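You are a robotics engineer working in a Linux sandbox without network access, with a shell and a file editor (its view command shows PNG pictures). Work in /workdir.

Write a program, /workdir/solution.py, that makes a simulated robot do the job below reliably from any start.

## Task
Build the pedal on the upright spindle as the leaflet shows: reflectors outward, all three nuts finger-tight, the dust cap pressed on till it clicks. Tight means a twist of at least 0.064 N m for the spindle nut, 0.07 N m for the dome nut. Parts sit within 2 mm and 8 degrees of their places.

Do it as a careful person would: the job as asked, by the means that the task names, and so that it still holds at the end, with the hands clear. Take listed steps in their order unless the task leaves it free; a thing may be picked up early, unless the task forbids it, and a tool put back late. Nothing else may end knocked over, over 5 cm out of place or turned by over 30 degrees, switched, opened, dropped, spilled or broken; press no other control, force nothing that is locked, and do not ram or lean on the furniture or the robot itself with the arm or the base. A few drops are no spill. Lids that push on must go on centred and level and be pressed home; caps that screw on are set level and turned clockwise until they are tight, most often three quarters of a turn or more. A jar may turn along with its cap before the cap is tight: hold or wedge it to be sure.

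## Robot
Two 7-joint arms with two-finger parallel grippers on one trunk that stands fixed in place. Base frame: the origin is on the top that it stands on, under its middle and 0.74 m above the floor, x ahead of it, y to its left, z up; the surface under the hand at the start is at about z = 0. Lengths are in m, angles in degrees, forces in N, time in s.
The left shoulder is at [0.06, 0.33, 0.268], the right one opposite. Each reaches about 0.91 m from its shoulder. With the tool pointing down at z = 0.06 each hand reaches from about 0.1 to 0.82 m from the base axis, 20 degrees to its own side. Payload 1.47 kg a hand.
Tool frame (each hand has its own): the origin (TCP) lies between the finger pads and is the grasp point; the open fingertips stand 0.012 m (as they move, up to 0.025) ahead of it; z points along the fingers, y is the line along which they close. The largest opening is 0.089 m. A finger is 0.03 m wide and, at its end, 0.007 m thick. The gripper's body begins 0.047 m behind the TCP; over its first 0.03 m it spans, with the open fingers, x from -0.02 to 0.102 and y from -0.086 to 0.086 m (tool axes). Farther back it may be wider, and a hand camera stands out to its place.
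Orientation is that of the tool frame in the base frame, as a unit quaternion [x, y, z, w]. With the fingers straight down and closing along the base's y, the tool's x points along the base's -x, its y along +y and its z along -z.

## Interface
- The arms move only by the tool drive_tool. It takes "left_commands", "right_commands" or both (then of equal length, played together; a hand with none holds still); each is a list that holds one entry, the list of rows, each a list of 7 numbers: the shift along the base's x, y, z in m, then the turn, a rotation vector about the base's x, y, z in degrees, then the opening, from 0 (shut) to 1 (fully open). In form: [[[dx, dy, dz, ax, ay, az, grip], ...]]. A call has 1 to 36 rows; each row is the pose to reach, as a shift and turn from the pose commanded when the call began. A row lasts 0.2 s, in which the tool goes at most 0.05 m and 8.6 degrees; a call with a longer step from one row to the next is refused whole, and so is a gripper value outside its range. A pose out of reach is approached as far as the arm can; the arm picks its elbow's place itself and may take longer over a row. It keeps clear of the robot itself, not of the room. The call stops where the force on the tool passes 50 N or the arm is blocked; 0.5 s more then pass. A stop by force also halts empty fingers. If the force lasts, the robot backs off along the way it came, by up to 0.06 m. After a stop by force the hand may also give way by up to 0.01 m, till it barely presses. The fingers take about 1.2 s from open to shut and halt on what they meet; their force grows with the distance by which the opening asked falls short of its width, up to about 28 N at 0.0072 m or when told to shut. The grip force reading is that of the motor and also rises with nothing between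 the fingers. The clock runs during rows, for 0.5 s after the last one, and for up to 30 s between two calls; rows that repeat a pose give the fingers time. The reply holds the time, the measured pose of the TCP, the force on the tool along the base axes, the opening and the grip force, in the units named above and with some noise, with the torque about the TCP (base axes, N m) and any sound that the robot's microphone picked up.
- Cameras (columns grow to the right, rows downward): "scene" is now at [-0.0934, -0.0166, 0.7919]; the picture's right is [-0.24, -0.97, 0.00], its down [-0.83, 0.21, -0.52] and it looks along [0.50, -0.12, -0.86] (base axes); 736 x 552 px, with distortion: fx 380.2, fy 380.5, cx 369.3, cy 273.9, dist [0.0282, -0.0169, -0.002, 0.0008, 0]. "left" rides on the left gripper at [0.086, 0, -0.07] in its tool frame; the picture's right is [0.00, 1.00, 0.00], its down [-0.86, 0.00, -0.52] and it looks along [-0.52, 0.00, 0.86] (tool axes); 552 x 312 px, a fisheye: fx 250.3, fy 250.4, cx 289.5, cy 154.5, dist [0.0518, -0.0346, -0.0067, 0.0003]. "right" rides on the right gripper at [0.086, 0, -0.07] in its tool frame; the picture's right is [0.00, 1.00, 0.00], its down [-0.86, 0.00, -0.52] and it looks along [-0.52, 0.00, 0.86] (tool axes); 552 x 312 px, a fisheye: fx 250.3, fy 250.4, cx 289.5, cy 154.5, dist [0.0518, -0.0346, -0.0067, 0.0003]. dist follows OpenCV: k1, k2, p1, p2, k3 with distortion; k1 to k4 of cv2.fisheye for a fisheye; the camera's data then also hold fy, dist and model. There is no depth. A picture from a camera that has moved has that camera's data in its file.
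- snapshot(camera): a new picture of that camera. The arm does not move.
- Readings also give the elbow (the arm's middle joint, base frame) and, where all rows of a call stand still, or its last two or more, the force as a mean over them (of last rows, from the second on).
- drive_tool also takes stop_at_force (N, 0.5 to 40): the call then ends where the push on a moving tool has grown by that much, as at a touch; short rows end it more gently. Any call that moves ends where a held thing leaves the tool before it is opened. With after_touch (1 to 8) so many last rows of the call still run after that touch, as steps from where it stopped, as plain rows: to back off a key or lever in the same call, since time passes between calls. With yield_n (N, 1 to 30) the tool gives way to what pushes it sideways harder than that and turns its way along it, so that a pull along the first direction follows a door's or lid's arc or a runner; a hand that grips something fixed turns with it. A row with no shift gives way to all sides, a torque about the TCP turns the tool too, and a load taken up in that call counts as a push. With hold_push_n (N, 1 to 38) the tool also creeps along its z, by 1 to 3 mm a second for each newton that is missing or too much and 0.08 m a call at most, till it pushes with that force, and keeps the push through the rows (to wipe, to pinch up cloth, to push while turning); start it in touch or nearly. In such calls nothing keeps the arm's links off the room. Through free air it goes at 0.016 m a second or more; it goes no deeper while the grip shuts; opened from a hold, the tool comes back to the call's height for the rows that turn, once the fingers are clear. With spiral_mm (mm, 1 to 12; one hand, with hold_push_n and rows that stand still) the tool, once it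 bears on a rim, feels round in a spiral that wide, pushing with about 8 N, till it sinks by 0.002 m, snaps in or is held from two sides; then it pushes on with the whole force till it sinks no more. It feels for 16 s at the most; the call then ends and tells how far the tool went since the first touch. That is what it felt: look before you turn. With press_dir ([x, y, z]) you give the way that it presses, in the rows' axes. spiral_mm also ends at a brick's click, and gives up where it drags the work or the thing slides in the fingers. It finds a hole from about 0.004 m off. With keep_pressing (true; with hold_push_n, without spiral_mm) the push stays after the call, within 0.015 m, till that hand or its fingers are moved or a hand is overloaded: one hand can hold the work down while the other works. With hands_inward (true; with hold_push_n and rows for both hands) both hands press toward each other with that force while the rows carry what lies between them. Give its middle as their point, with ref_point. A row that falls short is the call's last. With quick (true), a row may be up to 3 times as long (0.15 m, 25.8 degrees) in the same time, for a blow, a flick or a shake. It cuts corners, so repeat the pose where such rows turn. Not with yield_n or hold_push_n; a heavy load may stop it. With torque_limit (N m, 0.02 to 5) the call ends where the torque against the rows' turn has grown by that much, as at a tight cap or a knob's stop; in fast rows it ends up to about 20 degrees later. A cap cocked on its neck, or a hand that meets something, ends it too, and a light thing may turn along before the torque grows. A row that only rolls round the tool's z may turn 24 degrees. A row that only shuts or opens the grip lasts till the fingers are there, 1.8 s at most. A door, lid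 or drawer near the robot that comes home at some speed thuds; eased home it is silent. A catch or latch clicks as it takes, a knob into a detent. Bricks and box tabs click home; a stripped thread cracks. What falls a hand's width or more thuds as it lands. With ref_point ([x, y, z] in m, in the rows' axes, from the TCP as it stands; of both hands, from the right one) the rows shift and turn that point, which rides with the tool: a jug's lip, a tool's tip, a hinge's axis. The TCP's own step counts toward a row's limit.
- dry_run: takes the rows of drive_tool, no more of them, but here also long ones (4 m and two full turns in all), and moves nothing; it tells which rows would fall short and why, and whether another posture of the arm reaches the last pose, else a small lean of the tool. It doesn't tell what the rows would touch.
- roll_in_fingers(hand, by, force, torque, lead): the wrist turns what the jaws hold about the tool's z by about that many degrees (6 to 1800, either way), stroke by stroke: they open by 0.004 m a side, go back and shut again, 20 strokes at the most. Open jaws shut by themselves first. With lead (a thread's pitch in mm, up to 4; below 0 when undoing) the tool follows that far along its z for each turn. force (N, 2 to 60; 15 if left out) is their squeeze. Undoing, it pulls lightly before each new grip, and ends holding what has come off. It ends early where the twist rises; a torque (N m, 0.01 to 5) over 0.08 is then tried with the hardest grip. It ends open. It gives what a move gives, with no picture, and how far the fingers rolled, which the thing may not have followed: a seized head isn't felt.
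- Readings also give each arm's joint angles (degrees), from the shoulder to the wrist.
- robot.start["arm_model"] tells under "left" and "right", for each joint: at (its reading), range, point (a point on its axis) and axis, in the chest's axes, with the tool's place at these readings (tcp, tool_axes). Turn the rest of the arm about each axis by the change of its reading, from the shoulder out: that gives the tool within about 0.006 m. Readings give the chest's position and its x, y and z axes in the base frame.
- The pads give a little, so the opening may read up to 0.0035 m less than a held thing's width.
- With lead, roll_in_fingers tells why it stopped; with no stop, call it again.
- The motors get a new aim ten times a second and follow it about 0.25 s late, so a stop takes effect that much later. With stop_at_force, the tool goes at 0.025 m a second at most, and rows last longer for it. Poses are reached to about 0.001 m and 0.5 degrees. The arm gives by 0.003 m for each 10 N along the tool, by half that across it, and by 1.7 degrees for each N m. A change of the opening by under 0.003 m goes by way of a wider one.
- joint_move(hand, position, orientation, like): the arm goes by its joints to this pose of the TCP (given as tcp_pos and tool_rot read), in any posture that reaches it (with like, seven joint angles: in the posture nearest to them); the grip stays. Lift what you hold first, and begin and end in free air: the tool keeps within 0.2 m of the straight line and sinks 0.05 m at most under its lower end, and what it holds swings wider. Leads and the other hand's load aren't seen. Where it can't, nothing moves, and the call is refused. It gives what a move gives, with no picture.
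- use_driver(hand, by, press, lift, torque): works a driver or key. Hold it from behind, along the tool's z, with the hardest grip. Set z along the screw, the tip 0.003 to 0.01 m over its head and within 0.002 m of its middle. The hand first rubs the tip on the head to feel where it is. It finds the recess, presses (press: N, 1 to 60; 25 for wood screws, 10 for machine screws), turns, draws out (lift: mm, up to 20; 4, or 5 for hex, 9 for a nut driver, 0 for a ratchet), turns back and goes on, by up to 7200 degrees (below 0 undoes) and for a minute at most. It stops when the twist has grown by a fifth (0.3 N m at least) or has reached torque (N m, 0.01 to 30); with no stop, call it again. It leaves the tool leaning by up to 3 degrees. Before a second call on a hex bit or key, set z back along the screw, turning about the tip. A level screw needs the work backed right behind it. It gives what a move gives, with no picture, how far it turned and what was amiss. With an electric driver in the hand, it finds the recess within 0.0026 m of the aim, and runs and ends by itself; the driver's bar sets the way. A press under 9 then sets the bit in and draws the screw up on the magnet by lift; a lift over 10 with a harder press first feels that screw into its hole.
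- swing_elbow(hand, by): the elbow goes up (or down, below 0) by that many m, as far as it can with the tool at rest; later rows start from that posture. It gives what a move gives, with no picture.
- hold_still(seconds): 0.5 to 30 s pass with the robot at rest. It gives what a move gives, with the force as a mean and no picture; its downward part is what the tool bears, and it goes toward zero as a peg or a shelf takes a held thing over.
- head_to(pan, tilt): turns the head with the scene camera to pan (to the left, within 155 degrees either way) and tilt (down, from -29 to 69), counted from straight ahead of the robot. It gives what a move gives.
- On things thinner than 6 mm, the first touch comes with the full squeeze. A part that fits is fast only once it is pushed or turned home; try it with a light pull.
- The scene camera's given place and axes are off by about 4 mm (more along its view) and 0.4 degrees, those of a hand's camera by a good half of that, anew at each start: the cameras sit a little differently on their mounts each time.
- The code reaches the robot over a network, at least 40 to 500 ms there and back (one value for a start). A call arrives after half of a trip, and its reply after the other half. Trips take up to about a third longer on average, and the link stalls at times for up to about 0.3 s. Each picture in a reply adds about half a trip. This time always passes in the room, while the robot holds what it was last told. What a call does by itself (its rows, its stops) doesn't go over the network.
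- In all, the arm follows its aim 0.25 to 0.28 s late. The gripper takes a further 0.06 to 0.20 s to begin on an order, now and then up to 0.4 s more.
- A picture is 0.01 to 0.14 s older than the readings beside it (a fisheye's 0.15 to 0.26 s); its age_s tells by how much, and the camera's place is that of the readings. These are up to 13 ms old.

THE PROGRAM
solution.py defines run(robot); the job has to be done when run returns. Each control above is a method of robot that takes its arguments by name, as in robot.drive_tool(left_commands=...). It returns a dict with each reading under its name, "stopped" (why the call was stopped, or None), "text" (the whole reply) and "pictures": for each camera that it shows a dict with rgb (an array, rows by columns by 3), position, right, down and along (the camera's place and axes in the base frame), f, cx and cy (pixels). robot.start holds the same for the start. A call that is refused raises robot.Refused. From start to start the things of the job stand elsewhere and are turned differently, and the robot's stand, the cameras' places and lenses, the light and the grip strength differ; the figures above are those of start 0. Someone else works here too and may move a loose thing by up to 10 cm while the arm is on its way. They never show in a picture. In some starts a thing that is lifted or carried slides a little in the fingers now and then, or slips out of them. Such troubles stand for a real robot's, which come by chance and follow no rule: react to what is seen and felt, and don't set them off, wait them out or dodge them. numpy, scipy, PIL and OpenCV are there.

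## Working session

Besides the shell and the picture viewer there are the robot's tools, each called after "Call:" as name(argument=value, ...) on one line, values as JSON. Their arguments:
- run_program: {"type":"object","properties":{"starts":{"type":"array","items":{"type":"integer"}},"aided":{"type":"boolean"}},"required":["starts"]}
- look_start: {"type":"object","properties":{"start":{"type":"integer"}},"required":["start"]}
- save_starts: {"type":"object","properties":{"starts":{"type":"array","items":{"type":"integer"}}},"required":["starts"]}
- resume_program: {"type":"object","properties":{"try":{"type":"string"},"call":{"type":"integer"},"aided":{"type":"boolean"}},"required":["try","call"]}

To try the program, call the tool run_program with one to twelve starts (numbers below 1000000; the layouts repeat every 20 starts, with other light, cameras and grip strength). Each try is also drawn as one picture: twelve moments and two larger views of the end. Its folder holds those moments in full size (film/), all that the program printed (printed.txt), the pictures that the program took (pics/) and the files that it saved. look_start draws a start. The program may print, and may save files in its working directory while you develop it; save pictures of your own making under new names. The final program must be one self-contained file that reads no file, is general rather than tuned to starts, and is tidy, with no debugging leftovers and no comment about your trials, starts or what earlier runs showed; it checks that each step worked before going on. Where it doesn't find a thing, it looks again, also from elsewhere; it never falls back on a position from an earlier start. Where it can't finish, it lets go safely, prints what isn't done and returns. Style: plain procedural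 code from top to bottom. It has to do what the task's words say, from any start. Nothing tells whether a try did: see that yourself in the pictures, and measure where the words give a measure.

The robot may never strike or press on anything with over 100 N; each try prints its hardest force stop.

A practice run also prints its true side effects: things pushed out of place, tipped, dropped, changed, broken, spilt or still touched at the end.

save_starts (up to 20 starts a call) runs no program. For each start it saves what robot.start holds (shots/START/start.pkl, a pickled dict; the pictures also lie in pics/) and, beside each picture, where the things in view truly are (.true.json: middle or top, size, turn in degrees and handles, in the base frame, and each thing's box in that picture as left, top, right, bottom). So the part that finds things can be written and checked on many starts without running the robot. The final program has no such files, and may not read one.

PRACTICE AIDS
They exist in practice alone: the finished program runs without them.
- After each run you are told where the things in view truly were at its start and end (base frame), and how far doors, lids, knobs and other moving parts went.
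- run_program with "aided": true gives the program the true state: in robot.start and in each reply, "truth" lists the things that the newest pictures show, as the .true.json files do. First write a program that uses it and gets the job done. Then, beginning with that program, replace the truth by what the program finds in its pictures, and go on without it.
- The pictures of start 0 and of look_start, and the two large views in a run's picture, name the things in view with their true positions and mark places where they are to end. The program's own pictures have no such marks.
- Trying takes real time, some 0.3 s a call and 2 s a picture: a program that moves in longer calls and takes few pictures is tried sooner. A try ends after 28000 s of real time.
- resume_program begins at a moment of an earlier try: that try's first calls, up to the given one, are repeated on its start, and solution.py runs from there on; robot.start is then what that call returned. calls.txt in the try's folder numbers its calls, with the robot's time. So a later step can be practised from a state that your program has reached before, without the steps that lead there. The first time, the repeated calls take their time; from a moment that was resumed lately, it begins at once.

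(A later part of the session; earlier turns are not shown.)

```bash
cd /workdir; cat src/c_shapes.py src/d_find.py
```

```text
# ---------------------------------------------------------------- shapes

def ring(diameter, z, x=0.0, y=0.0, corners=32):
    angles = np.arange(corners) * 2 * np.pi / corners
    return np.c_[x + diameter / 2 * np.cos(angles), y + diameter / 2 * np.sin(angles), np.full(corners, z)]


def cylinder(diameter, foot, top, x=0.0, y=0.0, corners=32):
    return np.vstack([ring(diameter, foot, x, y, corners), ring(diameter, top, x, y, corners)])


def hexagon(across_flats, foot, top, x=0.0, y=0.0):
    """A hexagonal prism with two flats facing along y."""
    return cylinder(across_flats / np.cos(np.pi / 6), foot, top, x, y, 6)


def block(length, width, foot, top, x=0.0, y=0.0, chamfer=0.0):
    corners = [(length / 2 - chamfer, width / 2), (length / 2, width / 2 - chamfer)]
    return np.array([(x + i * a, y + j * b, z) for a, b in corners for i in (-1, 1) for j in (-1, 1)
                     for z in (foot, top)])


def edge_samples(start, end, normal, other_normal, spacing):
    """Rows of point, direction and the normals of the two faces that meet along the edge."""
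    length = np.linalg.norm(end - start)
    count = max(1, round(length / spacing))
    return [(start + (end - start) * (k + 0.5) / count, (end - start) / length, normal, other_normal)
            for k in range(count)]


def make_shape(pieces, marks=(), spacing=2.5):
    """A shape from convex pieces, each given by its corners, and closed lines drawn on upper (+1) or lower (-1) faces."""
    hulls = [ConvexHull(piece) for piece in pieces]
    solids = [np.unique(np.round(hull.equations, 5), axis=0) for hull in hulls]
    edges = []
    for hull, solid in zip(hulls, solids):
        own = []
        for face, neighbours in enumerate(hull.neighbors):
            for other in neighbours[neighbours > face]:
                normals = hull.equations[[face, other], :3]
                if normals[0] @ normals[1] < 0.9999:
                    ends = hull.points[np.intersect1d(hull.simplices[face], hull.simplices[other])]
                    own += edge_samples(*ends, *normals, spacing)
        own = np.array(own)
        edges.append(own[distance_to([other for other in solids if other is not solid], own[:, 0]) > 0.05])
    for line, facing in marks:
        edges += [np.array(edge_samples(start, end, facing * UP, facing * UP, spacing))
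                  for start, end in zip(line, np.roll(line, -1, 0))]
    return SimpleNamespace(edges=np.vstack(edges), solids=solids, corners=np.vstack(pieces))


def distance_to(solids, points):
    """How far the points are outside the nearest solid (at least; below zero inside of it)."""
    nearest = np.full(len(points), 1e3)
    for planes in solids:
        nearest = np.minimum(nearest, (points @ planes[:, :3].T + planes[:, 3]).max(1))
    return nearest


def solids_at(shape, pose):
    return [planes @ inverse(pose) for planes in shape.solids]


def joined(things):
    """One shape from pairs of shape and pose."""
    edges = [shape.edges @ pose[:3, :3].T + np.outer([1, 0, 0, 0], pose[:3, 3]) for shape, pose in things]
    return SimpleNamespace(edges=np.vstack(edges), solids=[planes for thing in things for planes in solids_at(*thing)],
                           corners=np.vstack([apply(pose, shape.corners) for shape, pose in things]))


def hidden_by(solids, points, eye_point):
    hidden = np.zeros(len(points), bool)
    for planes in solids:
        outside = points @ planes[:, :3].T + planes[:, 3] + 0.15
        rate = (eye_point - points) @ planes[:, :3].T + 1e-9
        crossing = -outside / rate
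        hidden |= np.where(rate > 0, crossing, 1.0).min(1) > np.where(rate < 0, crossing, 0.0).max(1).clip(0)
    return hidden


ROD_RADIUS, SPINDLE_TOP, BOARD_TOP, STAND_TOP = 29.0, 131.0, 10.0, 6.0
SLOT = np.array([(12, 6.5), (10.3, 6.5), (10.3, 8.3), (6.6, 8.3), (6.6, -8.3), (10.3, -8.3), (10.3, -6.5), (12, -6.5)])

STAND_FITTINGS = ([block(29.7, 37.3, STAND_TOP, 22.3), cylinder(7.8, 22.3, SPINDLE_TOP - 1, corners=24), cylinder(17.8, 33, 36.2)]
                  + [hexagon(9.7, STAND_TOP, 10.3, x, y) for x in (-25, 25) for y in (-35, 35)])
STAND = make_shape([block(70, 90, 0, STAND_TOP)] + STAND_FITTINGS, spacing=4)
STAND_DETAIL = make_shape(STAND_FITTINGS, spacing=2)
STAND_DETAIL.edges = STAND_DETAIL.edges[STAND_DETAIL.edges[:, 0, 2] > 9.9]
LEAFLET = make_shape([np.array([(x, y, z) for x, z in ((0, 0), (134, 265), (193, 0)) for y in (-210, 210)], float)],
                     spacing=8)
LEAFLET.edges = LEAFLET.edges[LEAFLET.edges[:, 0, 0] < 0.506 * LEAFLET.edges[:, 0, 2] + 1]
LARGE_BEARING = make_shape([cylinder(22, 0, 6)], [(ring(d, z), side) for d in (10, 13.4, 18.8)
                                                  for z, side in ((6, 1), (0, -1))])
SMALL_BEARING = make_shape([cylinder(16, 0, 5, corners=24)], [(ring(8.2, z, corners=20), side)
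                                                              for z, side in ((5, 1), (0, -1))])
WASHER = make_shape([cylinder(15, 0, 1.8, corners=24)], [(ring(8.4, z, corners=20), side)
                                                         for z, side in ((1.8, 1), (0, -1))])
SPINDLE_NUT = make_shape([hexagon(13, 0, 6.5)], [(ring(8.4, z, corners=20), side)
                                                 for z, side in ((6.5, 1), (0, -1))], spacing=1.5)
BARREL = make_shape([block(86, 29, 8, 10.5, chamfer=1.5), cylinder(21, 10.5, 83.5), cylinder(26, 0, 8)]
                    + [cylinder(5, 10.5, 81.5, x, corners=16) for x in (-ROD_RADIUS, ROD_RADIUS)],
                    [(ring(16.5, 83.5), 1)], spacing=3.5)
TREAD = make_shape([block(18.6, 24, 0, 62, -2.7), block(5.4, 3.7, 0, 62, 9.3, 10.15), block(5.4, 3.7, 0, 62, 9.3, -10.15),
                    block(1.7, 1.8, 0, 62, 11.15, 7.4), block(1.7, 1.8, 0, 62, 11.15, -7.4)],
                   [(ring(6, z, corners=12), side) for z, side in ((62, 1), (0, -1))])
REFLECTOR = make_shape([block(3, 16, 0, 61)])
END_PLATE = make_shape([block(86, 29, 0, 2.5, chamfer=1.5)],
                       [(line, side) for z, side in ((2.5, 1), (0, -1))
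                        for line in (ring(22, z), ring(5.9, z, -ROD_RADIUS, corners=12), ring(5.9, z, ROD_RADIUS, corners=12))],
                       spacing=3.5)
DOME_NUT = make_shape([hexagon(11, 0, 8.5), np.vstack([ring(10.4 * np.cos(a), 8.5 + 4.7 * np.sin(a), corners=16)
                                                       for a in (0, 0.45, 0.9, 1.35)])],
                      [(ring(5, 0, corners=10), -1)], spacing=1.8)
DUST_CAP = make_shape([np.vstack([cylinder(25, 0, 18), ring(14, 19.5)])], [(ring(21, 0), -1)])
PEG = make_shape([cylinder(12, 0, 27, corners=8)])
REFLECTOR_HOLDER = make_shape([block(10, 24, 0, 19)])


# ---------------------------------------------------------------- fitting shapes to pictures

def seen_edges(view, shape, pose, blockers=()):
    """The shape's edge samples that the view can show: their numbers, pixels, normals and whether on the outline."""
    camera_point = apply(inverse(pose), eye(view))
    points, along, first, second = shape.edges.transpose(1, 0, 2)
    facing = [((camera_point - points) * normal).sum(1) > 0 for normal in (first, second)]
    bend = (first * second).sum(1)
    outline = facing[0] != facing[1]
    numbers = np.flatnonzero(outline | (facing[0] & facing[1] & ((bend < 0.6) | (bend > 0.99995))))
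    numbers = numbers[~hidden_by(shape.solids, points[numbers], camera_point)]
    placed = apply(pose, points[numbers])
    pixels = project(view, placed)
    way = project(view, apply(pose, points[numbers] + 0.1 * along[numbers])) - pixels
    normals = way[:, ::-1] * [1, -1] / (np.linalg.norm(way, axis=1, keepdims=True) + 1e-9)
    keep = (sample(view.open_sight, pixels) > 0.99) & ~hidden_by(blockers, placed, eye(view))
    return numbers[keep], pixels[keep], normals[keep], outline[numbers[keep]]


def nearest_edges(view, pixels, normals, reach):
    """How far along each normal the clearest edge within reach lies, and its contrast."""
    steps = np.arange(-reach - 1, reach + 1.01, 0.25)
    lines = pixels[:, None] + normals[:, None] * steps[:, None]
    beside = 0.8 * normals[:, None, ::-1] * [1, -1]
    profile = sum(sample(view.light, lines + k * beside, cv2.INTER_CUBIC) for k in (-1, 0, 1)) / 3
    gain = 68 / (np.abs(profile[..., 0]).mean(1, keepdims=True) + 0.02) ** 0.55
    slope, steps = np.linalg.norm(profile[:, 4:] - profile[:, :-4], axis=2) * gain, steps[3:-3]
    before, here, after = slope[:, :-2], slope[:, 1:-1], slope[:, 2:]
    peaks = here * (here >= before) * (here >= after)
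    best = np.arange(len(pixels)), (peaks * np.exp(-(steps / reach) ** 2)).argmax(1)
    bend = np.minimum(before[best] - 2 * here[best] + after[best], -1e-6)
    return steps[best[1]] + 0.125 * np.clip((before[best] - after[best]) / bend, -2, 2), peaks[best]


def fit(views, shape, placed, spreads, reaches=(4, 2.5, 1.5, 1.2), blockers=()):
    """The pose placed(*values) whose edges meet the pictures' edges; spreads tell how far values may be from zero."""
    values = np.zeros(len(spreads))
    for reach in reaches:
        pose, found = placed(*values), []
        for view in views:
            numbers, pixels, normals, outline = seen_edges(view, shape, pose, blockers)
            if len(numbers) > 3:
                offsets, contrast = nearest_edges(view, pixels, normals, reach)
                weights = np.sqrt(np.clip(contrast - 2.5, 0, 20) / 20) * np.where(outline, 1.0, 0.6)
                found.append((view, shape.edges[numbers, 0], pixels + normals * offsets[:, None], normals * weights[:, None]))
        scale = max(0.3, reach / 5)

        def errors(trial):
            pose = placed(*trial)
            misses = [((project(view, apply(pose, points)) - targets) * normals).sum(1)
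                      for view, points, targets, normals in found]
            softened = [np.sign(miss) * scale * np.sqrt(np.log1p((miss / scale) ** 2)) for miss in misses]
            return np.concatenate([*softened, 0.5 * trial / spreads])

        values = least_squares(errors, values, method="lm", max_nfev=6 * (len(values) + 1)).x
    return placed(*values)


def edge_match(views, shape, pose, moves=np.zeros((1, 3)), blockers=()):
    """How well the pictures' edges follow the shape's, from about 0 to 1, with the pose shifted by each of the moves."""
    total, count = np.zeros(len(moves)), 8.0
    for view in views:
        numbers, pixels, normals, outline = seen_edges(view, shape, pose, blockers)
        if len(numbers) > 3:
            points = apply(pose, shape.edges[numbers, 0])
            weights = np.where(outline, 1.0, 0.5)
            doubled = np.c_[normals[:, 0] ** 2 - normals[:, 1] ** 2, 2 * normals[:, 0] * normals[:, 1]]
            grain = sample(view.grain, project(view, np.float32(points + moves[:, None])))
            total += np.einsum("mpc,pc->m", grain, doubled * weights[:, None])
            count += weights.sum()
    return total / count


# ---------------------------------------------------------------- the parts

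# A tone is what sets a part off from the wood, as weights of lightness, warmth and greenness, and the
# lowest and highest that these three can be on the part.
BLACK = (-1.6, 0, 0), (-2.0, -0.3, -0.03), (-0.3, 0.05, 0.03)
GUNMETAL = (-1.6, 0, 0), (-1.0, -0.2, -0.03), (-0.3, 0.3, 0.03)
STEEL = (0, -6, 0), (-0.45, -0.3, -0.035), (0.5, 0.1, 0.02)
RED_SEAL = (0, 0, -12), (-0.5, -0.1, -0.13), (0.2, 0.3, -0.03)
BRASS = (0, 0, 9), (-0.4, 0.2, 0.04), (0.3, 0.7, 0.2)
AMBER = (0, 2.2, 0), (-0.7, 0.4, -0.03), (0.2, 1.6, 0.2)


def hold(height, depth, width, yaws, offsets=(0,), leans=(0,), ahead=0.0, tip=0.0):
    """Ways to grip a resting part: the point of it at height and ahead lies that deep between the pads and off
    their middle by an offset; tip is the change of lean that stands the part up."""
    return SimpleNamespace(height=height, depth=depth, width=width, yaws=yaws, offsets=offsets, leans=leans,
                           ahead=ahead, tip=tip)


def any_hold(height, depth, width, yaws):
    return hold(height, depth, width, yaws, (0, -7, 7, -12, 12), (0, -15, 15, -30, 30))


def rest(pose, height, footprint, period, holds, spare_holds=(), holder=None):
    """One way for a part to rest: its pose on the ground, and the height and size of the section that is looked for.

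    period is the turn after which it looks the same (0 if round). holds are for fitting it or standing it up,
    spare_holds only for moving it to a free place. holder is the height of its foot on its own holder.
    """
    spare_holds = [*spare_holds, any_hold(holds[0].height, holds[0].depth, holds[0].width, holds[0].yaws)]
    return SimpleNamespace(pose=pose, height=height, footprint=footprint, period=period, holds=holds,
                           spare_holds=spare_holds, holder=holder)


def lying(length, height, roll=0.0):
    """On its side, with its top toward x."""
    return shift(-length / 2, 0, height) @ turn(y=90) @ turn(z=roll)


def kind(name, shape, tone, usual_match, rests, count=1):
    return SimpleNamespace(name=name, shape=shape, tone=tone, usual_match=usual_match, rests=rests, count=count)


UPRIGHT = np.eye(4)
ALL_ROUND, ON_FLATS, ACROSS, ALONG = range(0, 360, 15), range(0, 360, 60), (0, 180), (90, 270)
KINDS = {entry.name: entry for entry in [
    kind("end plate", END_PLATE, STEEL, 0.8, [rest(UPRIGHT, 2.5, (86, 29), 180, [hold(2.5, 4.7, 29, ACROSS)], holder=18)]),
    kind("barrel", BARREL, STEEL, 0.55, [rest(UPRIGHT, 10.5, (86, 29), 180, [hold(68, 17, 21, ACROSS)])]),
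    kind("tread", TREAD, BLACK, 0.55, [
        rest(UPRIGHT, 45, (24, 24), 360, [hold(52, 11, 24, ACROSS)], [any_hold(52, 11, 24, ALONG)]),
        rest(lying(62, 12), 14, (62, 24), 180, [hold(15, 10, 24, ACROSS, (-3,), (50, 45, 55), ahead=18, tip=-90)],
             [any_hold(15, 10, 62, ALONG)])], count=2),
    kind("dust cap", DUST_CAP, BLACK, 0.75, [rest(UPRIGHT, 10, (22, 22), 0, [hold(13, 6.5, 25, ALL_ROUND)])]),
    kind("reflector", REFLECTOR, AMBER, 0.42, [rest(UPRIGHT, 40, (6, 16), 180, [hold(54, 7, 3, ALONG)], holder=10)], count=2),
    kind("small bearing", SMALL_BEARING, RED_SEAL, 0.45,
         [rest(UPRIGHT, 5, (14, 14), 0, [hold(5, 3.5, 16, ALL_ROUND)], holder=22)]),
    kind("large bearing", LARGE_BEARING, RED_SEAL, 0.37,
         [rest(UPRIGHT, 6, (19, 19), 0, [hold(6, 5.5, 22, ALL_ROUND)], holder=22)]),
    kind("washer", WASHER, BRASS, 0.52, [rest(UPRIGHT, 2, (13, 13), 0, [hold(1.8, 3.3, 15, ALL_ROUND)], holder=22)]),
    kind("spindle nut", SPINDLE_NUT, GUNMETAL, 0.53, [rest(UPRIGHT, 5, (13, 13), 60, [hold(6, 5, 13, ON_FLATS)], holder=22)]),
    kind("dome nut", DOME_NUT, STEEL, 0.32, [
        rest(UPRIGHT, 8, (10, 10), 60, [hold(6, 3.5, 11, ON_FLATS)]),
        rest(lying(13, 5.5, 30), 7, (10, 10), 360, [hold(6, 3.5, 12.7, (0,), (-12,), (58,), tip=-63),
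                                                    hold(6, 4, 12.7, (180,), (-12,), tip=60)],
             [any_hold(6, 3.5, 12.7, ACROSS)])], count=2)]}

# parts are those found on the table; built are those on the spindle, whose seats are in the frame of the pedal.
room = SimpleNamespace(stand=None, pedal=None, leaflets=[], holders=[], parts=[], built=[], boards=None, clutter=None)


# ---------------------------------------------------------------- finding things

MAP_STEP = 2.0
MAP_LEVELS = np.array([3, 9, 19, 26, 50])


def leaflet_solids():
    return [planes for pose in room.leaflets for planes in solids_at(LEAFLET, pose)]


def colour_map(views, low, high, z, step=MAP_STEP):
    """The colour that the views agree on at each spot of a level plane, and the number of views that see the spot.

    The tints are the middle ones; the lightness is one of the lightest, so that tall dark things don't smear.
    """
    spots = np.float32(plane(low, high, step, z))
    coarse = spots[::4, ::4]
    colours, seen = [], []
    for view in views:
        pixels = project(view, spots)
        blocked = hidden_by(leaflet_solids(), coarse.reshape(-1, 3), eye(view)).reshape(coarse.shape[:2])
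        blocked = np.kron(blocked, np.ones((4, 4), bool))[:spots.shape[0], :spots.shape[1]]
        seen.append((sample(view.open_sight, pixels) > 0.99) & ~blocked)
        colours.append(np.where(seen[-1][..., None], sample(view.colour, pixels), np.inf))
    count = np.sum(seen, 0)
    ranks = np.round((count[..., None] - 1).clip(0) * [0.85, 0.5, 0.5]).astype(int)
    agreed = np.take_along_axis(np.sort(colours, 0), ranks[None], 0)[0]
    return np.where(count[..., None] > 0, agreed, 0).astype(np.float32), count


def is_wood(colour):
    return (colour[..., 0] > -0.6) & (colour[..., 1] > -0.05) & (colour[..., 1] < 0.45) & (np.abs(colour[..., 2]) < 0.04)


def is_blue(colour):
    return colour[..., 1] < -0.35


def mean_over(image, mask):
    return cv2.filter2D(image, -1, np.float32(mask / mask.sum()))


def turned_axes(reach, step, angle):
    """Coordinates along and across a direction, on a square of cells."""
    x, y = np.mgrid[-int(reach / step):int(reach / step) + 1, -int(reach / step):int(reach / step) + 1] * step
    cosine, sine, _ = heading(angle)
    return x * cosine + y * sine, y * cosine - x * sine


def peaks(responses, spacing, least, most):
    """The best responses of a stack that lie apart: the value, cell and layer of each."""
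    best, found = np.max(responses, 0), []
    while len(found) < most and best.max() > least:
        cell = np.array(np.unravel_index(best.argmax(), best.shape))
        found.append((best.max(), cell, np.argmax([layer[tuple(cell)] for layer in responses])))
        best[tuple(map(slice, (cell - spacing).clip(0), cell + spacing + 1))] = 0
    return found


def likely_spots(colour, usable, tone, footprint, most):
    """Places and turns at which a rectangle has the tone and stands out on all sides from the wood or the stand."""
    length, width = footprint
    weights, lowest, highest = map(np.float32, tone)
    colour = np.where(is_blue(colour)[..., None], np.float32(0), colour)
    strength = np.maximum(colour @ weights, 0.3 * colour @ weights)
    in_tone = np.exp(-np.maximum(lowest - colour, colour - highest).clip(0) @ np.float32([5, 12, 60]))
    ground = np.float32(is_wood(colour))
    turns = np.arange(0, 180, 10) if length != width else [0]
    responses = []
    for angle in turns:
        along, across = turned_axes(np.hypot(length, width) / 2 + 9, MAP_STEP, angle)
        beyond_end, beyond_side = np.abs(along) - length / 2, np.abs(across) - width / 2
        outside = np.maximum(beyond_end, beyond_side)
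        band = (outside > 2) & (outside < 8)
        sides = [band & (beyond_end >= beyond_side) & (along * sign > 0) for sign in (-1, 1)]
        sides += [band & (beyond_end < beyond_side) & (across * sign > 0) for sign in (-1, 1)]
        around = [mean_over(strength, side) for side in sides]
        contrast = mean_over(strength, outside < 0) - (np.max(around, 0) + np.mean(around, 0)) / 2
        responses.append(np.tanh(2 * contrast) * mean_over(in_tone, outside < 0) * (0.15 + mean_over(ground, band)) * usable)
    return [(score, cell * MAP_STEP, turns[layer])
            for score, cell, layer in peaks(responses, max(4, int(0.7 * width / MAP_STEP)), 0.08, most)]


def nearest_views(views, point, count):
    """The nearest views that have the point in open sight."""
    point = np.array([point], float)
    showing = [view for view in views if sample(view.open_sight, project(view, point))[0] > 0.99
               and not hidden_by(leaflet_solids(), point, eye(view))[0]]
    return sorted(showing, key=lambda view: np.linalg.norm(eye(view) - point))[:count]


def level_moves(reach, step):
    return plane((-reach, -reach), (reach + 0.1, reach + 0.1), step, 0).reshape(-1, 3)


def best_match(views, shape, poses, moves, blockers=()):
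    scores = [edge_match(views, shape, pose, moves, blockers) for pose in poses]
    which, move = np.unravel_index(np.argmax(scores), np.shape(scores))
    return scores[which][move], shift(*moves[move]) @ poses[which]


def find_stand(views, low, high):
    """The blue plate with a spindle on it, or None."""
    colour, count = colour_map(views, low, high, STAND_TOP)
    blue = np.float32(is_blue(colour) & (count > 1))
    turns = np.arange(-90, 90, 5)
    responses = []
    for angle in turns:
        along, across = turned_axes(70, MAP_STEP, angle)
        outside = np.maximum(np.abs(along) - 35, np.abs(across) - 45)
        responses.append(mean_over(blue, outside < 0) - mean_over(blue, (outside > 0) & (outside < 8)))
    found = []
    for _, cell, layer in peaks(responses, 25, 0.3, 3):
        spot = shift(*(low + cell * MAP_STEP))
        found.append(best_match(nearest_views(views, spot[:3, 3], 8), STAND,
                                [spot @ turn(z=turns[layer] + more) for more in (-8, -4, 0, 4, 8)], level_moves(12, 1.5)))
    score, pose = max(found, key=lambda entry: entry[0], default=(0, None))
    return pose if score > 0.13 else None


def calibrate(views, stand):
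    """Fits the camera's mount and the table's level along with the stand, whose heights are known; returns its pose."""
    for shape, reaches in ((STAND, (6, 4, 3, 2)), (STAND_DETAIL, (2, 1.5, 1.2))):
        mount, before = camera.mount, stand

        def placed(x, y, z, yaw, *error):
            camera.mount = mount @ shift(*error[:3]) @ turn(*error[3:])
            return shift(x, y, z) @ before @ turn(z=yaw)

        stand = fit(views, shape, placed, [9, 9, 1, 5, 4, 4, 4, 0.5, 0.5, 0.5], reaches)
    down = shift(z=-stand[2, 3])
    arm.level, arm.aim = arm.level + stand[2, 3], down @ arm.aim
    for view in views:
        view.pose, view.tool = down @ view.pose, down @ view.tool
        develop(view)
    return down @ stand


def find_leaflets(views, low, high):
    """The leaning cards, by the long straight edge where their paper meets the table."""
    step = 4.0
    colour, count = colour_map(views, low, high, 0, step)
    paper = np.float32(np.where(count > 0, (colour[..., 1] < -0.05) & (colour[..., 0] > -0.4), 0.4))
    turns = np.arange(-30, 31, 2)
    responses = []
    for angle in turns:
        behind, along = turned_axes(240, step, angle)
        within, beside = np.abs(along) < 210, (np.abs(along) > 210) & (np.abs(along) < 234)
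        responses.append(mean_over(paper, within & (behind > 0) & (behind < 16))
                         - mean_over(paper, within & (behind < 0) & (behind > -16))
                         - 0.3 * mean_over(paper, beside & (behind > 0) & (behind < 16)))
    poses = []
    for _, cell, layer in peaks(responses, np.array([40, 75]), 0.35, 5):
        rough = shift(*(low + cell * step)) @ turn(z=turns[layer])
        _, rough = best_match(views, LEAFLET, [rough], plane((-4, -60), (5, 61), 2, 0).reshape(-1, 3) @ rough[:3, :3].T)
        poses.append(fit(views, LEAFLET, lambda x, y, yaw: rough @ shift(x, y) @ turn(z=yaw), [20, 20, 5], (6, 4, 2)))
    return [pose for pose in poses if edge_match(views, LEAFLET, pose)[0] > 0.4]


def refit(views, shape, pose, blockers=(), reaches=(2.5, 1.5, 1.2), rise=0.01):
    """The pose slid and turned on its ground to fit the pictures best."""
    middle = apply(pose, shape.corners.mean(0))
    return fit(views, shape, lambda x, y, z, yaw: shift(x, y, z) @ about(middle, turn(z=yaw)) @ pose,
               [5, 5, rise, 15], reaches, blockers)


def middle_of(part):
    return apply(part.pose, (part.kind.shape.corners.min(0) + part.kind.shape.corners.max(0)) / 2)


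def grounds_at(spot, way):
    """The heights on which a part may rest there."""
    on_stand = np.all(np.abs(apply(inverse(room.stand), [*spot, 0])[:2]) < (42, 52))
    return ([STAND_TOP, 0.0] if on_stand else [0.0, BOARD_TOP]) + ([way.holder] if way.holder else [])


def examine(views, sort, way, spot, angle, reach=5):
    """The part of that sort, resting that way, that fits best near the spot; a long one lies near the angle."""
    views = nearest_views(views, [*spot, (way.holder or 0) + way.height], 7)
    turns = np.arange(0, 90 if way.period == 360 else max(way.period, 1), 15)
    if way.footprint[0] > 50:
        turns = angle + np.array([-8, 0, 8])
    rough = [best_match(views, sort.shape, [shift(*spot, ground) @ turn(z=yaw) @ way.pose for yaw in turns],
                        level_moves(reach, reach / 4)) for ground in grounds_at(spot, way)]
    least = max(0.2 * sort.usual_match, 0.6 * max(match for match, _ in rough))
    poses = [refit(views, sort.shape, pose) for match, pose in rough if match > least] or [rough[0][1]]
    match, pose = best_match(views, sort.shape, poses, np.zeros((1, 3)))
    if way.period == 360 and match > least:
        flips = [pose @ inverse(way.pose) @ turn(z=yaw) @ way.pose for yaw in (0, 90, 180, 270)]
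        pose = refit(views, sort.shape, best_match(views, sort.shape, flips, level_moves(1.2, 0.6))[1], reaches=(1.5, 1.2))
    return SimpleNamespace(kind=sort, rest=way, pose=pose, match=edge_match(views, sort.shape, pose)[0] / sort.usual_match)


def proposals(views, sort, low, high, maps):
    """Where parts of that sort may be within an area, the likeliest first; maps keeps the area's colour maps."""
    spots = []
    for way in sort.rests:
        grounds = (0, STAND_TOP, BOARD_TOP, way.holder or 0)
        for level in {MAP_LEVELS[np.abs(MAP_LEVELS - ground - way.height).argmin()] for ground in grounds}:
            if level not in maps:
                maps[level] = colour_map(views, low, high, level)
            colour, count = maps[level]
            spots += [(tone, way, low + spot, angle)
                      for tone, spot, angle in likely_spots(colour, count > 1, sort.tone, way.footprint, 12)]
    return sorted(spots, key=lambda entry: -entry[0])[:16 * sort.count]


def is_taken(point, parts):
    """Whether the point lies on one of the parts, on the stand's fittings or on what is built."""
    things = [(part.kind.shape, part.pose) for part in parts] + [(STAND_DETAIL, room.stand)] + built_things()
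    return distance_to([planes for thing in things for planes in solids_at(*thing)], np.array([point]))[0] < 3.5


def built_things():
    return [(part.kind.shape, room.pedal @ part.seat) for part in room.built]


def find_parts(views, low, high, sorts):
    """Adds the missing parts of these sorts that the views show within an area to the room's list."""
    maps = {}
    for sort in sorts:
        missing = sort.count - sum(part.kind is sort for part in room.parts + room.built)
        found = []
        for tone, way, spot, angle in proposals(views, sort, low, high, maps) if missing else ():
            sure = [part for part in found if part.match > 0.8]
            if len(sure) >= missing and tone < 0.9 * min(part.tone for part in sure):
                break
            if not is_taken([*spot, (way.holder or 0) + way.height], room.parts + sure):
                found.append(examine(views, sort, way, spot, angle))
                found[-1].tone = tone
        for part in sorted(found, key=lambda part: -part.match * part.tone):
            if missing and part.match > 0.5 and not is_taken(middle_of(part), room.parts):
                room.parts.append(part)
                missing -= 1
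```

```bash
cd /workdir; cat src/e_room.py src/f_hand.py
```

```text
# ---------------------------------------------------------------- what is in the way

MAP_LOW, MAP_HIGH = np.array([-100, -900]), np.array([800, 500])
MAP_SIZE = ((MAP_HIGH - MAP_LOW) / MAP_STEP).astype(int)
MARGINS = (0, 2, 4, 6, 10, 14)


def cells(points):
    """The height maps' cells under the points, as an index."""
    return tuple(np.round((points[..., :2] - MAP_LOW) / MAP_STEP).astype(int).clip(0, MAP_SIZE - 1).T)


def widened(heights, margin):
    size = 2 * int(margin / MAP_STEP) + 1
    return cv2.dilate(heights, cv2.getStructuringElement(cv2.MORPH_ELLIPSE, (size, size)))


def known_things(without=None):
    return ([(STAND, room.stand)] + [(LEAFLET, pose) for pose in room.leaflets] + built_things()
            + [(shape, pose) for shape, pose, owner in room.holders if owner is not without]
            + [(part.kind.shape, part.pose) for part in room.parts if part is not without])


def heights_of(things):
    """A map of how high the things stand over each cell."""
    heights = np.zeros(MAP_SIZE, np.float32)
    for shape, pose in things:
        rows, columns = cells(apply(pose, shape.corners))
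        low, high = np.array([rows.min(), columns.min()]).clip(1) - 1, np.minimum([rows.max() + 2, columns.max() + 2], MAP_SIZE)
        spots = plane(MAP_LOW + low * MAP_STEP, MAP_LOW + high * MAP_STEP, MAP_STEP, 0)
        window = heights[low[0]:high[0], low[1]:high[1]]
        for planes in solids_at(shape, pose):
            slope = np.where(np.abs(planes[:, 2]) < 1e-6, 1e-6, planes[:, 2])
            crossing = -(spots @ planes[:, :3].T + planes[:, 3] - np.hypot(planes[:, 0], planes[:, 1])) / slope
            top, bottom = crossing[..., slope > 0].min(-1), crossing[..., slope < 0].max(-1)
            np.maximum(window, np.where(top >= bottom, top, 0), out=window)
    return heights


def map_boards(views):
    """The boards are of a warmer wood than the table."""
    colour, _ = colour_map(views, MAP_LOW, MAP_HIGH, BOARD_TOP - 1)
    warm = cv2.morphologyEx(np.uint8(colour[..., 1] > 0.12), cv2.MORPH_OPEN, np.ones((7, 7), np.uint8))
    return np.float32(ndimage.binary_fill_holes(warm)) * np.float32(BOARD_TOP)


def map_clutter(views):
    """How high unknown things may stand: up to where no view sees the wood through them."""
    evidence = []
    for view in views:
        known = np.zeros(view.open_sight.shape, np.uint8)
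        for shape, pose in known_things():
            pixels = project(view, apply(pose, shape.edges[:, 0]))
            if sample(view.open_sight, pixels).any():
                cv2.fillConvexPoly(known, cv2.convexHull(np.round(pixels).astype(np.int32)), 1)
        telling = view.open_sight * (1 - cv2.dilate(known, np.ones((5, 5), np.uint8)))
        evidence.append(np.stack([telling, telling * ~is_wood(view.colour)], -1))
    spots = np.float32(plane(MAP_LOW, MAP_HIGH, 2 * MAP_STEP, 0))
    heights = np.zeros(spots.shape[:2], np.float32)
    maybe = np.ones(heights.shape, bool)
    for z in range(4, 200, 8):
        points = spots[maybe] + np.float32(UP * z)
        telling, against = sum(sample(image, project(view, points)) for view, image in zip(views, evidence)).T
        heights[maybe] = np.where((telling > 1.5) & (against > 0.85 * telling), z + 6, heights[maybe])
        if z > 25:
            maybe = widened(heights, 8) > z - 30
    return np.kron(heights, np.ones((2, 2), np.float32))


def load_points(opening):
    """Points all over the hand and what it holds, in the tool frame."""
    points = hand_points(round(opening))
    if arm.held:
        points = np.vstack([points, apply(arm.held.in_hand, arm.held.kind.shape.edges[:, 0])])
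    return points


def obstacles(without=None):
    """Height maps of the known and of the unknown things, widened by each of the margins."""
    known = np.maximum(room.boards, heights_of(known_things(without)))
    return [[widened(heights, margin) for margin in MARGINS] for heights in (known, room.clutter)]


def clearances(maps, points):
    """By how many of the margins the points clear the known and the unknown things; 0 where they meet them."""
    under = cells(points)
    return [sum(bool(np.all(points[:, 2] > heights[under] + 0.4)) for heights in stack) for stack in maps]


def lift_needed(maps, pose, opening):
    points = apply(pose, load_points(opening))
    under = cells(points)
    return max(0.0, np.max(np.maximum(maps[0][-1][under], maps[1][-1][under]) + 12 - points[:, 2]))


def hover(maps, pose, opening):
    """The pose, raised till the hand is well clear of everything."""
    return shift(z=lift_needed(maps, pose, opening)) @ pose


def route(maps, goal):
    """Up, across at a height that clears everything, and down to the goal."""
    height = max(arm.aim[2, 3], goal[2, 3])
    start, end = (shift(z=height - pose[2, 3]) @ pose for pose in (arm.aim, goal))
    across = [start] + way_across(start, end)
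    lift = shift(z=max(lift_needed(maps, pose, grip_gap()) for pose in across))
    return between(arm.aim, lift @ start) + [lift @ pose for pose in across[1:]] + between(lift @ end, goal)


def grip_gap():
    return gap() if arm.held else arm.opening


def reachable(maps, goal):
    poses = route(maps, goal)
    poses = poses[::-int(np.ceil(len(poses) / MAX_ROWS))][::-1]
    reply = arm.robot.dry_run(right_commands=[rows_for(arm.aim, poses, [arm.opening] * len(poses))])
    return "right hand would fall short" not in reply


def travel(goal):
    stop = drive(route(obstacles(), goal))
    if stop == FELL_SHORT:
        stop = drive(route(obstacles(), goal))
    if stop:
        raise Trouble(stop)


def wrist_cost(pose):
    """Grows with the wrist's way to the pose, and steeply near the ends of its range."""
    roll = wrist_roll_at(pose)
    return abs(roll - arm.reading["right_joint angles"][6]) / 180 + max(0.0, abs(roll) - 150) / 6


# ---------------------------------------------------------------- looking round

SURVEY = [(400, -150, -15), (400, 50, 0), (220, 50, 0), (230, -130, 0), (240, -150, 180), (240, 50, 180), (420, 50, 180),
          (420, -150, 180), (420, -350, 180), (280, -340, 180), (250, -550, 180), (420, -550, 180), (400, -350, 30),
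          (400, -550, 10), (230, -550, 0)]
SECOND_SURVEY = [(330, -450, 90), (480, -250, 90), (330, -250, -90), (480, -50, -90), (330, -50, 90), (180, -50, -90),
                 (330, 130, -90), (480, 130, 0), (180, -480, 90), (480, -450, -90)]
SURVEY_HEIGHT = 300.0
SEARCH_LOW, SEARCH_HIGH = np.array([-30, -700]), np.array([600, 220])


def views_from_above(places):
    """Views from a height that clears everything on the table."""
    views = []
    for x, y, yaw in places:
        rise(max(0.0, SURVEY_HEIGHT - arm.aim[2, 3]))
        drive(way_across(arm.aim, hand_pose([x, y, SURVEY_HEIGHT], yaw)))
        views.append(look())
    return views


def views_round_stand():
    """Near views from all sides, with the hand leaning to and fro."""
    views = []
    first = bearing(room.stand[:3, 3] - arm.base) + 30
    for k in range(6):
        yaw = first + 60 * k
        point = room.stand[:3, 3] + UP * (175, 210)[k % 2] + heading(yaw + 90) * (30, -30, 0)[k % 3]
        lean = (-12, 18)[k % 2]
        travel(hover(obstacles(), hand_pose(point + heading(yaw) * 1.5 * lean, yaw, lean), arm.opening))
        views.append(look())
    return views


def survey():
    """Finds the stand, calibrates the camera on it, and maps the parts and all else on the table."""
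    room.boards = room.clutter = np.zeros(MAP_SIZE, np.float32)
    views = views_from_above(SURVEY)
    learn_table_colour(views)
    room.stand = find_stand(views, SEARCH_LOW, SEARCH_HIGH)
    if room.stand is None:
        views += views_from_above(SECOND_SURVEY)
        room.stand = find_stand(views, SEARCH_LOW, SEARCH_HIGH)
    if room.stand is None:
        raise Trouble("the stand with the spindle was not found")
    room.leaflets = find_leaflets(views, np.array([100, -1100]), np.array([800, 700]))
    views += views_round_stand()
    room.pedal = room.stand = calibrate(views, room.stand)
    find_parts(views, SEARCH_LOW, SEARCH_HIGH, KINDS.values())
    for part in room.parts:
        if part.rest.holder and abs(part.pose[2, 3] - part.rest.holder) < 1:
            shape = REFLECTOR_HOLDER if part.kind.shape is REFLECTOR else PEG
            room.holders.append((shape, shift(z=-part.pose[2, 3]) @ part.pose, part))
    room.boards, room.clutter = map_boards(views), map_clutter(views)


def views_of(point, count, height):
    """Views of a point from several sides, with the hand at least that height over it."""
    maps = obstacles()
    hiding = [planes for shape, pose in known_things() if distance_to(solids_at(shape, pose), np.array([point]))[0] > 4
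              for planes in solids_at(shape, pose)]
    options = []
    for yaw, (back, lean) in product(range(0, 360, 20), ((0, 0), (35, 0), (-30, 15))):
        pose = hover(maps, hand_pose(point + UP * height - heading(yaw) * back, yaw, lean), grip_gap())
        hidden = hidden_by(hiding, np.array([point]), apply(pose, [86, 0, -70]))[0]
        options.append(((pose[2, 3] - point[2]) / 50 + 4 * hidden + abs(back) / 70, pose))
    views = []
    for _ in range(count + 14):
        if len(views) == count or not options:
            break
        pose = options.pop(int(np.argmin([cost + wrist_cost(pose) for cost, pose in options])))[1]
        if reachable(maps, pose):
            travel(pose)
            views.append(look())
        near = 55 if views and np.allclose(arm.aim, pose) else 5
        options = [(cost + (abs(wrap(hand_yaw(other) - hand_yaw(pose))) < near) * (5 if near > 5 else 0.5), other)
                   for cost, other in options]
    if not views:
        raise Trouble("the hand finds no place to look from")
    return views


def search(sort, around):
    """Looks for a missing part near a place, then over the whole table; returns it."""
    before = list(room.parts)
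    for places in (None, SURVEY, SECOND_SURVEY):
        if places:
            find_parts(views_from_above(places), SEARCH_LOW, SEARCH_HIGH, [sort])
        elif around is not None:
            views = views_of(np.array([*around[:2], 10.0]), 5, 190)
            find_parts(views, around[:2] - 150, around[:2] + 150, [sort])
        for part in room.parts:
            if not any(part is old for old in before):
                return part
    raise Trouble(f"a {sort.name} was not found")


# ---------------------------------------------------------------- picking up and putting down

FINGER_ROOM = 9.0


def grips_for(part, holds):
    """Pairs of hold and hand pose, raised where the fingertips would meet the ground."""
    ground = part.pose @ inverse(part.rest.pose)
    floor = min(ground[2, 3], BOARD_TOP)
    for way in holds:
        tip = tip_length(way.width)
        for yaw, lean, offset in product(way.yaws, way.leans, way.offsets):
            pose = ground @ turn(z=yaw) @ hand_pose([way.ahead, 0, way.height], 0, lean) @ shift(-offset, 0, way.depth - tip)
            short = max(0.0, floor + 0.8 - apply(pose, [(-16, 0, tip), (16, 0, tip)])[:, 2].min())
            if short < way.depth - 0.7:
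                yield SimpleNamespace(pose=shift(z=short) @ pose, width=way.width, tip=way.tip, on_ground=short > 0,
                                      point=np.array([offset, 0, tip - way.depth]),
                                      cost=abs(lean - way.leans[0]) / 15 + abs(offset - way.offsets[0]) / 30)


def safest(maps, options, opening, least):
    """Of the options, each with a pose and a cost, the best one that is clear of things and within reach."""
    ranked = []
    for option in options:
        known, unknown = clearances(maps, apply(option.pose, load_points(opening(option))))
        if known >= least and unknown >= least - 1:
            ranked.append((option.cost + wrist_cost(option.pose) - known - 0.7 * unknown, len(ranked), option))
    refused = []
    for _, _, option in sorted(ranked):
        if len(refused) < 12 and not any(is_alike(option.pose, pose) for pose in refused):
            if reachable(obstacles(), option.pose):
                return option
            refused.append(option.pose)
    return None


def is_alike(pose, other):
    return np.linalg.norm(pose[:3, 3] - other[:3, 3]) < 16 and np.linalg.norm(turn_between(pose, other)) < 10


def best_grip(part, holds, least, failed):
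    options = [grip for grip in grips_for(part, holds) if not any(is_alike(grip.pose, pose) for pose in failed)]
    return safest(obstacles(without=part), options, lambda grip: grip.width + FINGER_ROOM, least)


def forget(part):
    room.parts = [other for other in room.parts if other is not part]


def look_closely(part):
    """Measures how the part rests from near views; returns the views, or None if it isn't there any more."""
    middle = middle_of(part)
    top = apply(part.pose, part.kind.shape.corners)[:, 2].max()
    views = views_of(np.array([*middle[:2], top - 1]), 3, 60)
    angle = bearing((part.pose @ inverse(part.rest.pose))[:3, 0])
    best = max((examine(views, part.kind, way, middle[:2], angle, 4) for way in part.kind.rests), key=lambda seen: seen.match)
    if best.match < 0.55:
        return None
    part.rest, part.pose, part.match = best.rest, best.pose, best.match
    room.clutter = np.where(widened(heights_of([(part.kind.shape, part.pose)]), 6) > 0, np.float32(0), room.clutter)
    return views


def pick(part, grip, views):
    """Takes the part and lifts it clear."""
    set_opening(grip.width + FINGER_ROOM)
    travel(hover(obstacles(), grip.pose, arm.opening))
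    view = look()
    seen = refit(views + [view], part.kind.shape, part.pose, reaches=(1.5, 1.2))
    if edge_match([view], part.kind.shape, seen)[0] < 0.25 * part.kind.usual_match:
        raise Trouble(f"the {part.kind.name} is not where it was")
    goal, part.pose = (seen @ inverse(part.pose) if part.rest.period else shift(*(seen - part.pose)[:3, 3])) @ grip.pose, seen
    settle(shift(z=arm.aim[2, 3] - goal[2, 3]) @ goal, grip.point, 0.5)
    if feel_down(measured()[2, 3] - goal[2, 3] - 2.5, 5, 5):
        rise(40)
        raise Trouble(f"a finger met something beside the {part.kind.name}")
    settle(shift(z=1.5 * grip.on_ground) @ goal, grip.point, 0.4)
    if grip.on_ground and feel_down(5, 2, 0.5):
        rise(0.5)
    empty = set_opening(0)
    if empty or not -4 < gap() - grip.width < 2.5:
        set_opening(grip.width + FINGER_ROOM)
        rise(40)
        raise Trouble(f"the fingers missed the {part.kind.name}")
    drift = inverse(measured()) @ goal
    along, _, down = apply(drift, grip.point) - grip.point
    pitch = turn_between(np.eye(4), drift)[1]
    part.in_hand = shift(along, 0, down) @ about(grip.point, turn(y=pitch)) @ inverse(goal) @ part.pose
    part.grip, part.gap, arm.held = grip, gap(), part
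    forget(part)
    rise(12, 4)
    go(hover(obstacles(), arm.aim, gap()))


def let_go():
    """Opens the fingers a little; returns the part that they held."""
    part, arm.held = arm.held, None
    part.pose = measured() @ part.in_hand
    set_opening(part.grip.width + FINGER_ROOM)
    return part


def free_spots(maps):
    """Spots of bare table with much room round them, well within reach and away from the spindle."""
    room_round = ndimage.distance_transform_edt(np.maximum(maps[0][0], maps[1][0]) < 1) * MAP_STEP
    spots = plane(MAP_LOW, MAP_HIGH, MAP_STEP, 0)
    reach = np.linalg.norm(spots - arm.base, axis=-1)
    fair = ((reach > 190) & (reach < 520) & (spots[..., 0] > 130) & (spots[..., 0] < 480) & (spots[..., 1] > -560)
            & (spots[..., 1] < 90) & (np.linalg.norm(spots - room.stand[:3, 3], axis=-1) > 100))
    return [(size, spots[tuple(cell)]) for size, cell, _ in peaks([np.minimum(room_round, 90) * fair], 20, 12, 6)]


def put_down(tip=0.0):
    """Sets the held part on a free spot, with the hand's lean changed by tip; returns the spot."""
    maps = obstacles()
    lean = hand_lean(arm.held.grip.pose) + tip
    middle = apply(arm.held.in_hand, arm.held.kind.shape.corners.mean(0))
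    options = []
    for (size, spot), yaw in product(free_spots(maps), range(0, 360, 30)):
        pose = hand_pose([0, 0, 0], yaw, lean)
        lowest = apply(pose, load_points(gap()))[:, 2].min()
        pose[:3, 3] = *(spot - apply(pose, middle))[:2], 4 - lowest
        options.append(SimpleNamespace(pose=pose, spot=spot, cost=-size / 20))
    place = safest(maps, options, lambda option: gap() + FINGER_ROOM, 1)
    if place is None:
        raise Trouble("there is no free spot on the table")
    travel(hover(maps, place.pose, gap()))
    go(shift(z=6) @ place.pose, stop_at_force=5)
    feel_down(16, 2.5, 1.5)
    rise(0.4)
    part = let_go()
    room.parts.append(part)
    go(hover(obstacles(), arm.aim, arm.opening), 15)
    forget(part)
    return place.spot


def handle(sort, wanted, part=None, offset=0):
    """Brings a part of that sort upright into the hand if it is wanted, or else onto a free spot."""
    around, failed = None, []
    for _ in range(9):
        if part is None:
            part = next((other for other in room.parts if other.kind is sort and wanted), None) or search(sort, around)
        views, around = look_closely(part), middle_of(part)
        if views:
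            upright = part.rest is sort.rests[0]
            main = part.rest.holds if wanted or not upright else []
            main = [SimpleNamespace(**{**vars(way), "offsets": (offset,)}) for way in main] if upright else main
            grip = final = best_grip(part, main, 2, failed)
            grip = grip or best_grip(part, part.rest.spare_holds, 2, failed)
            if grip is None:
                grip = final = best_grip(part, main, 1, failed)
                grip = grip or best_grip(part, part.rest.spare_holds, 1, failed)
            if grip is None:
                raise Trouble(f"the hand can't get at the {sort.name}")
            try:
                pick(part, grip, views)
            except Trouble as why:
                print(f"Trying again: {why}.")
                failed += [grip.pose] if "met something" in str(why) else []
                arm.held = None
                continue
            if wanted and upright and final:
                return part
            around = put_down(grip.tip)
        forget(part)
        part = search(sort, around)
        if views and not wanted:
            return part
    raise Trouble(f"the {sort.name} could not be picked up")


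def fetch(name, offset=0):
    return handle(KINDS[name], True, offset=offset)


def clear_round_spindle():
    """Moves away the parts that the pedal or the hand at work on it would meet."""
    for part in list(room.parts):
        corners = apply(part.pose, part.kind.shape.corners) - room.stand[:3, 3]
        near = np.hypot(corners[:, 0], corners[:, 1]).min() < (62 if corners[:, 2].max() > 30 else 52)
        if near and not any(owner is part for _, _, owner in room.holders):
            handle(part.kind, False, part)
```

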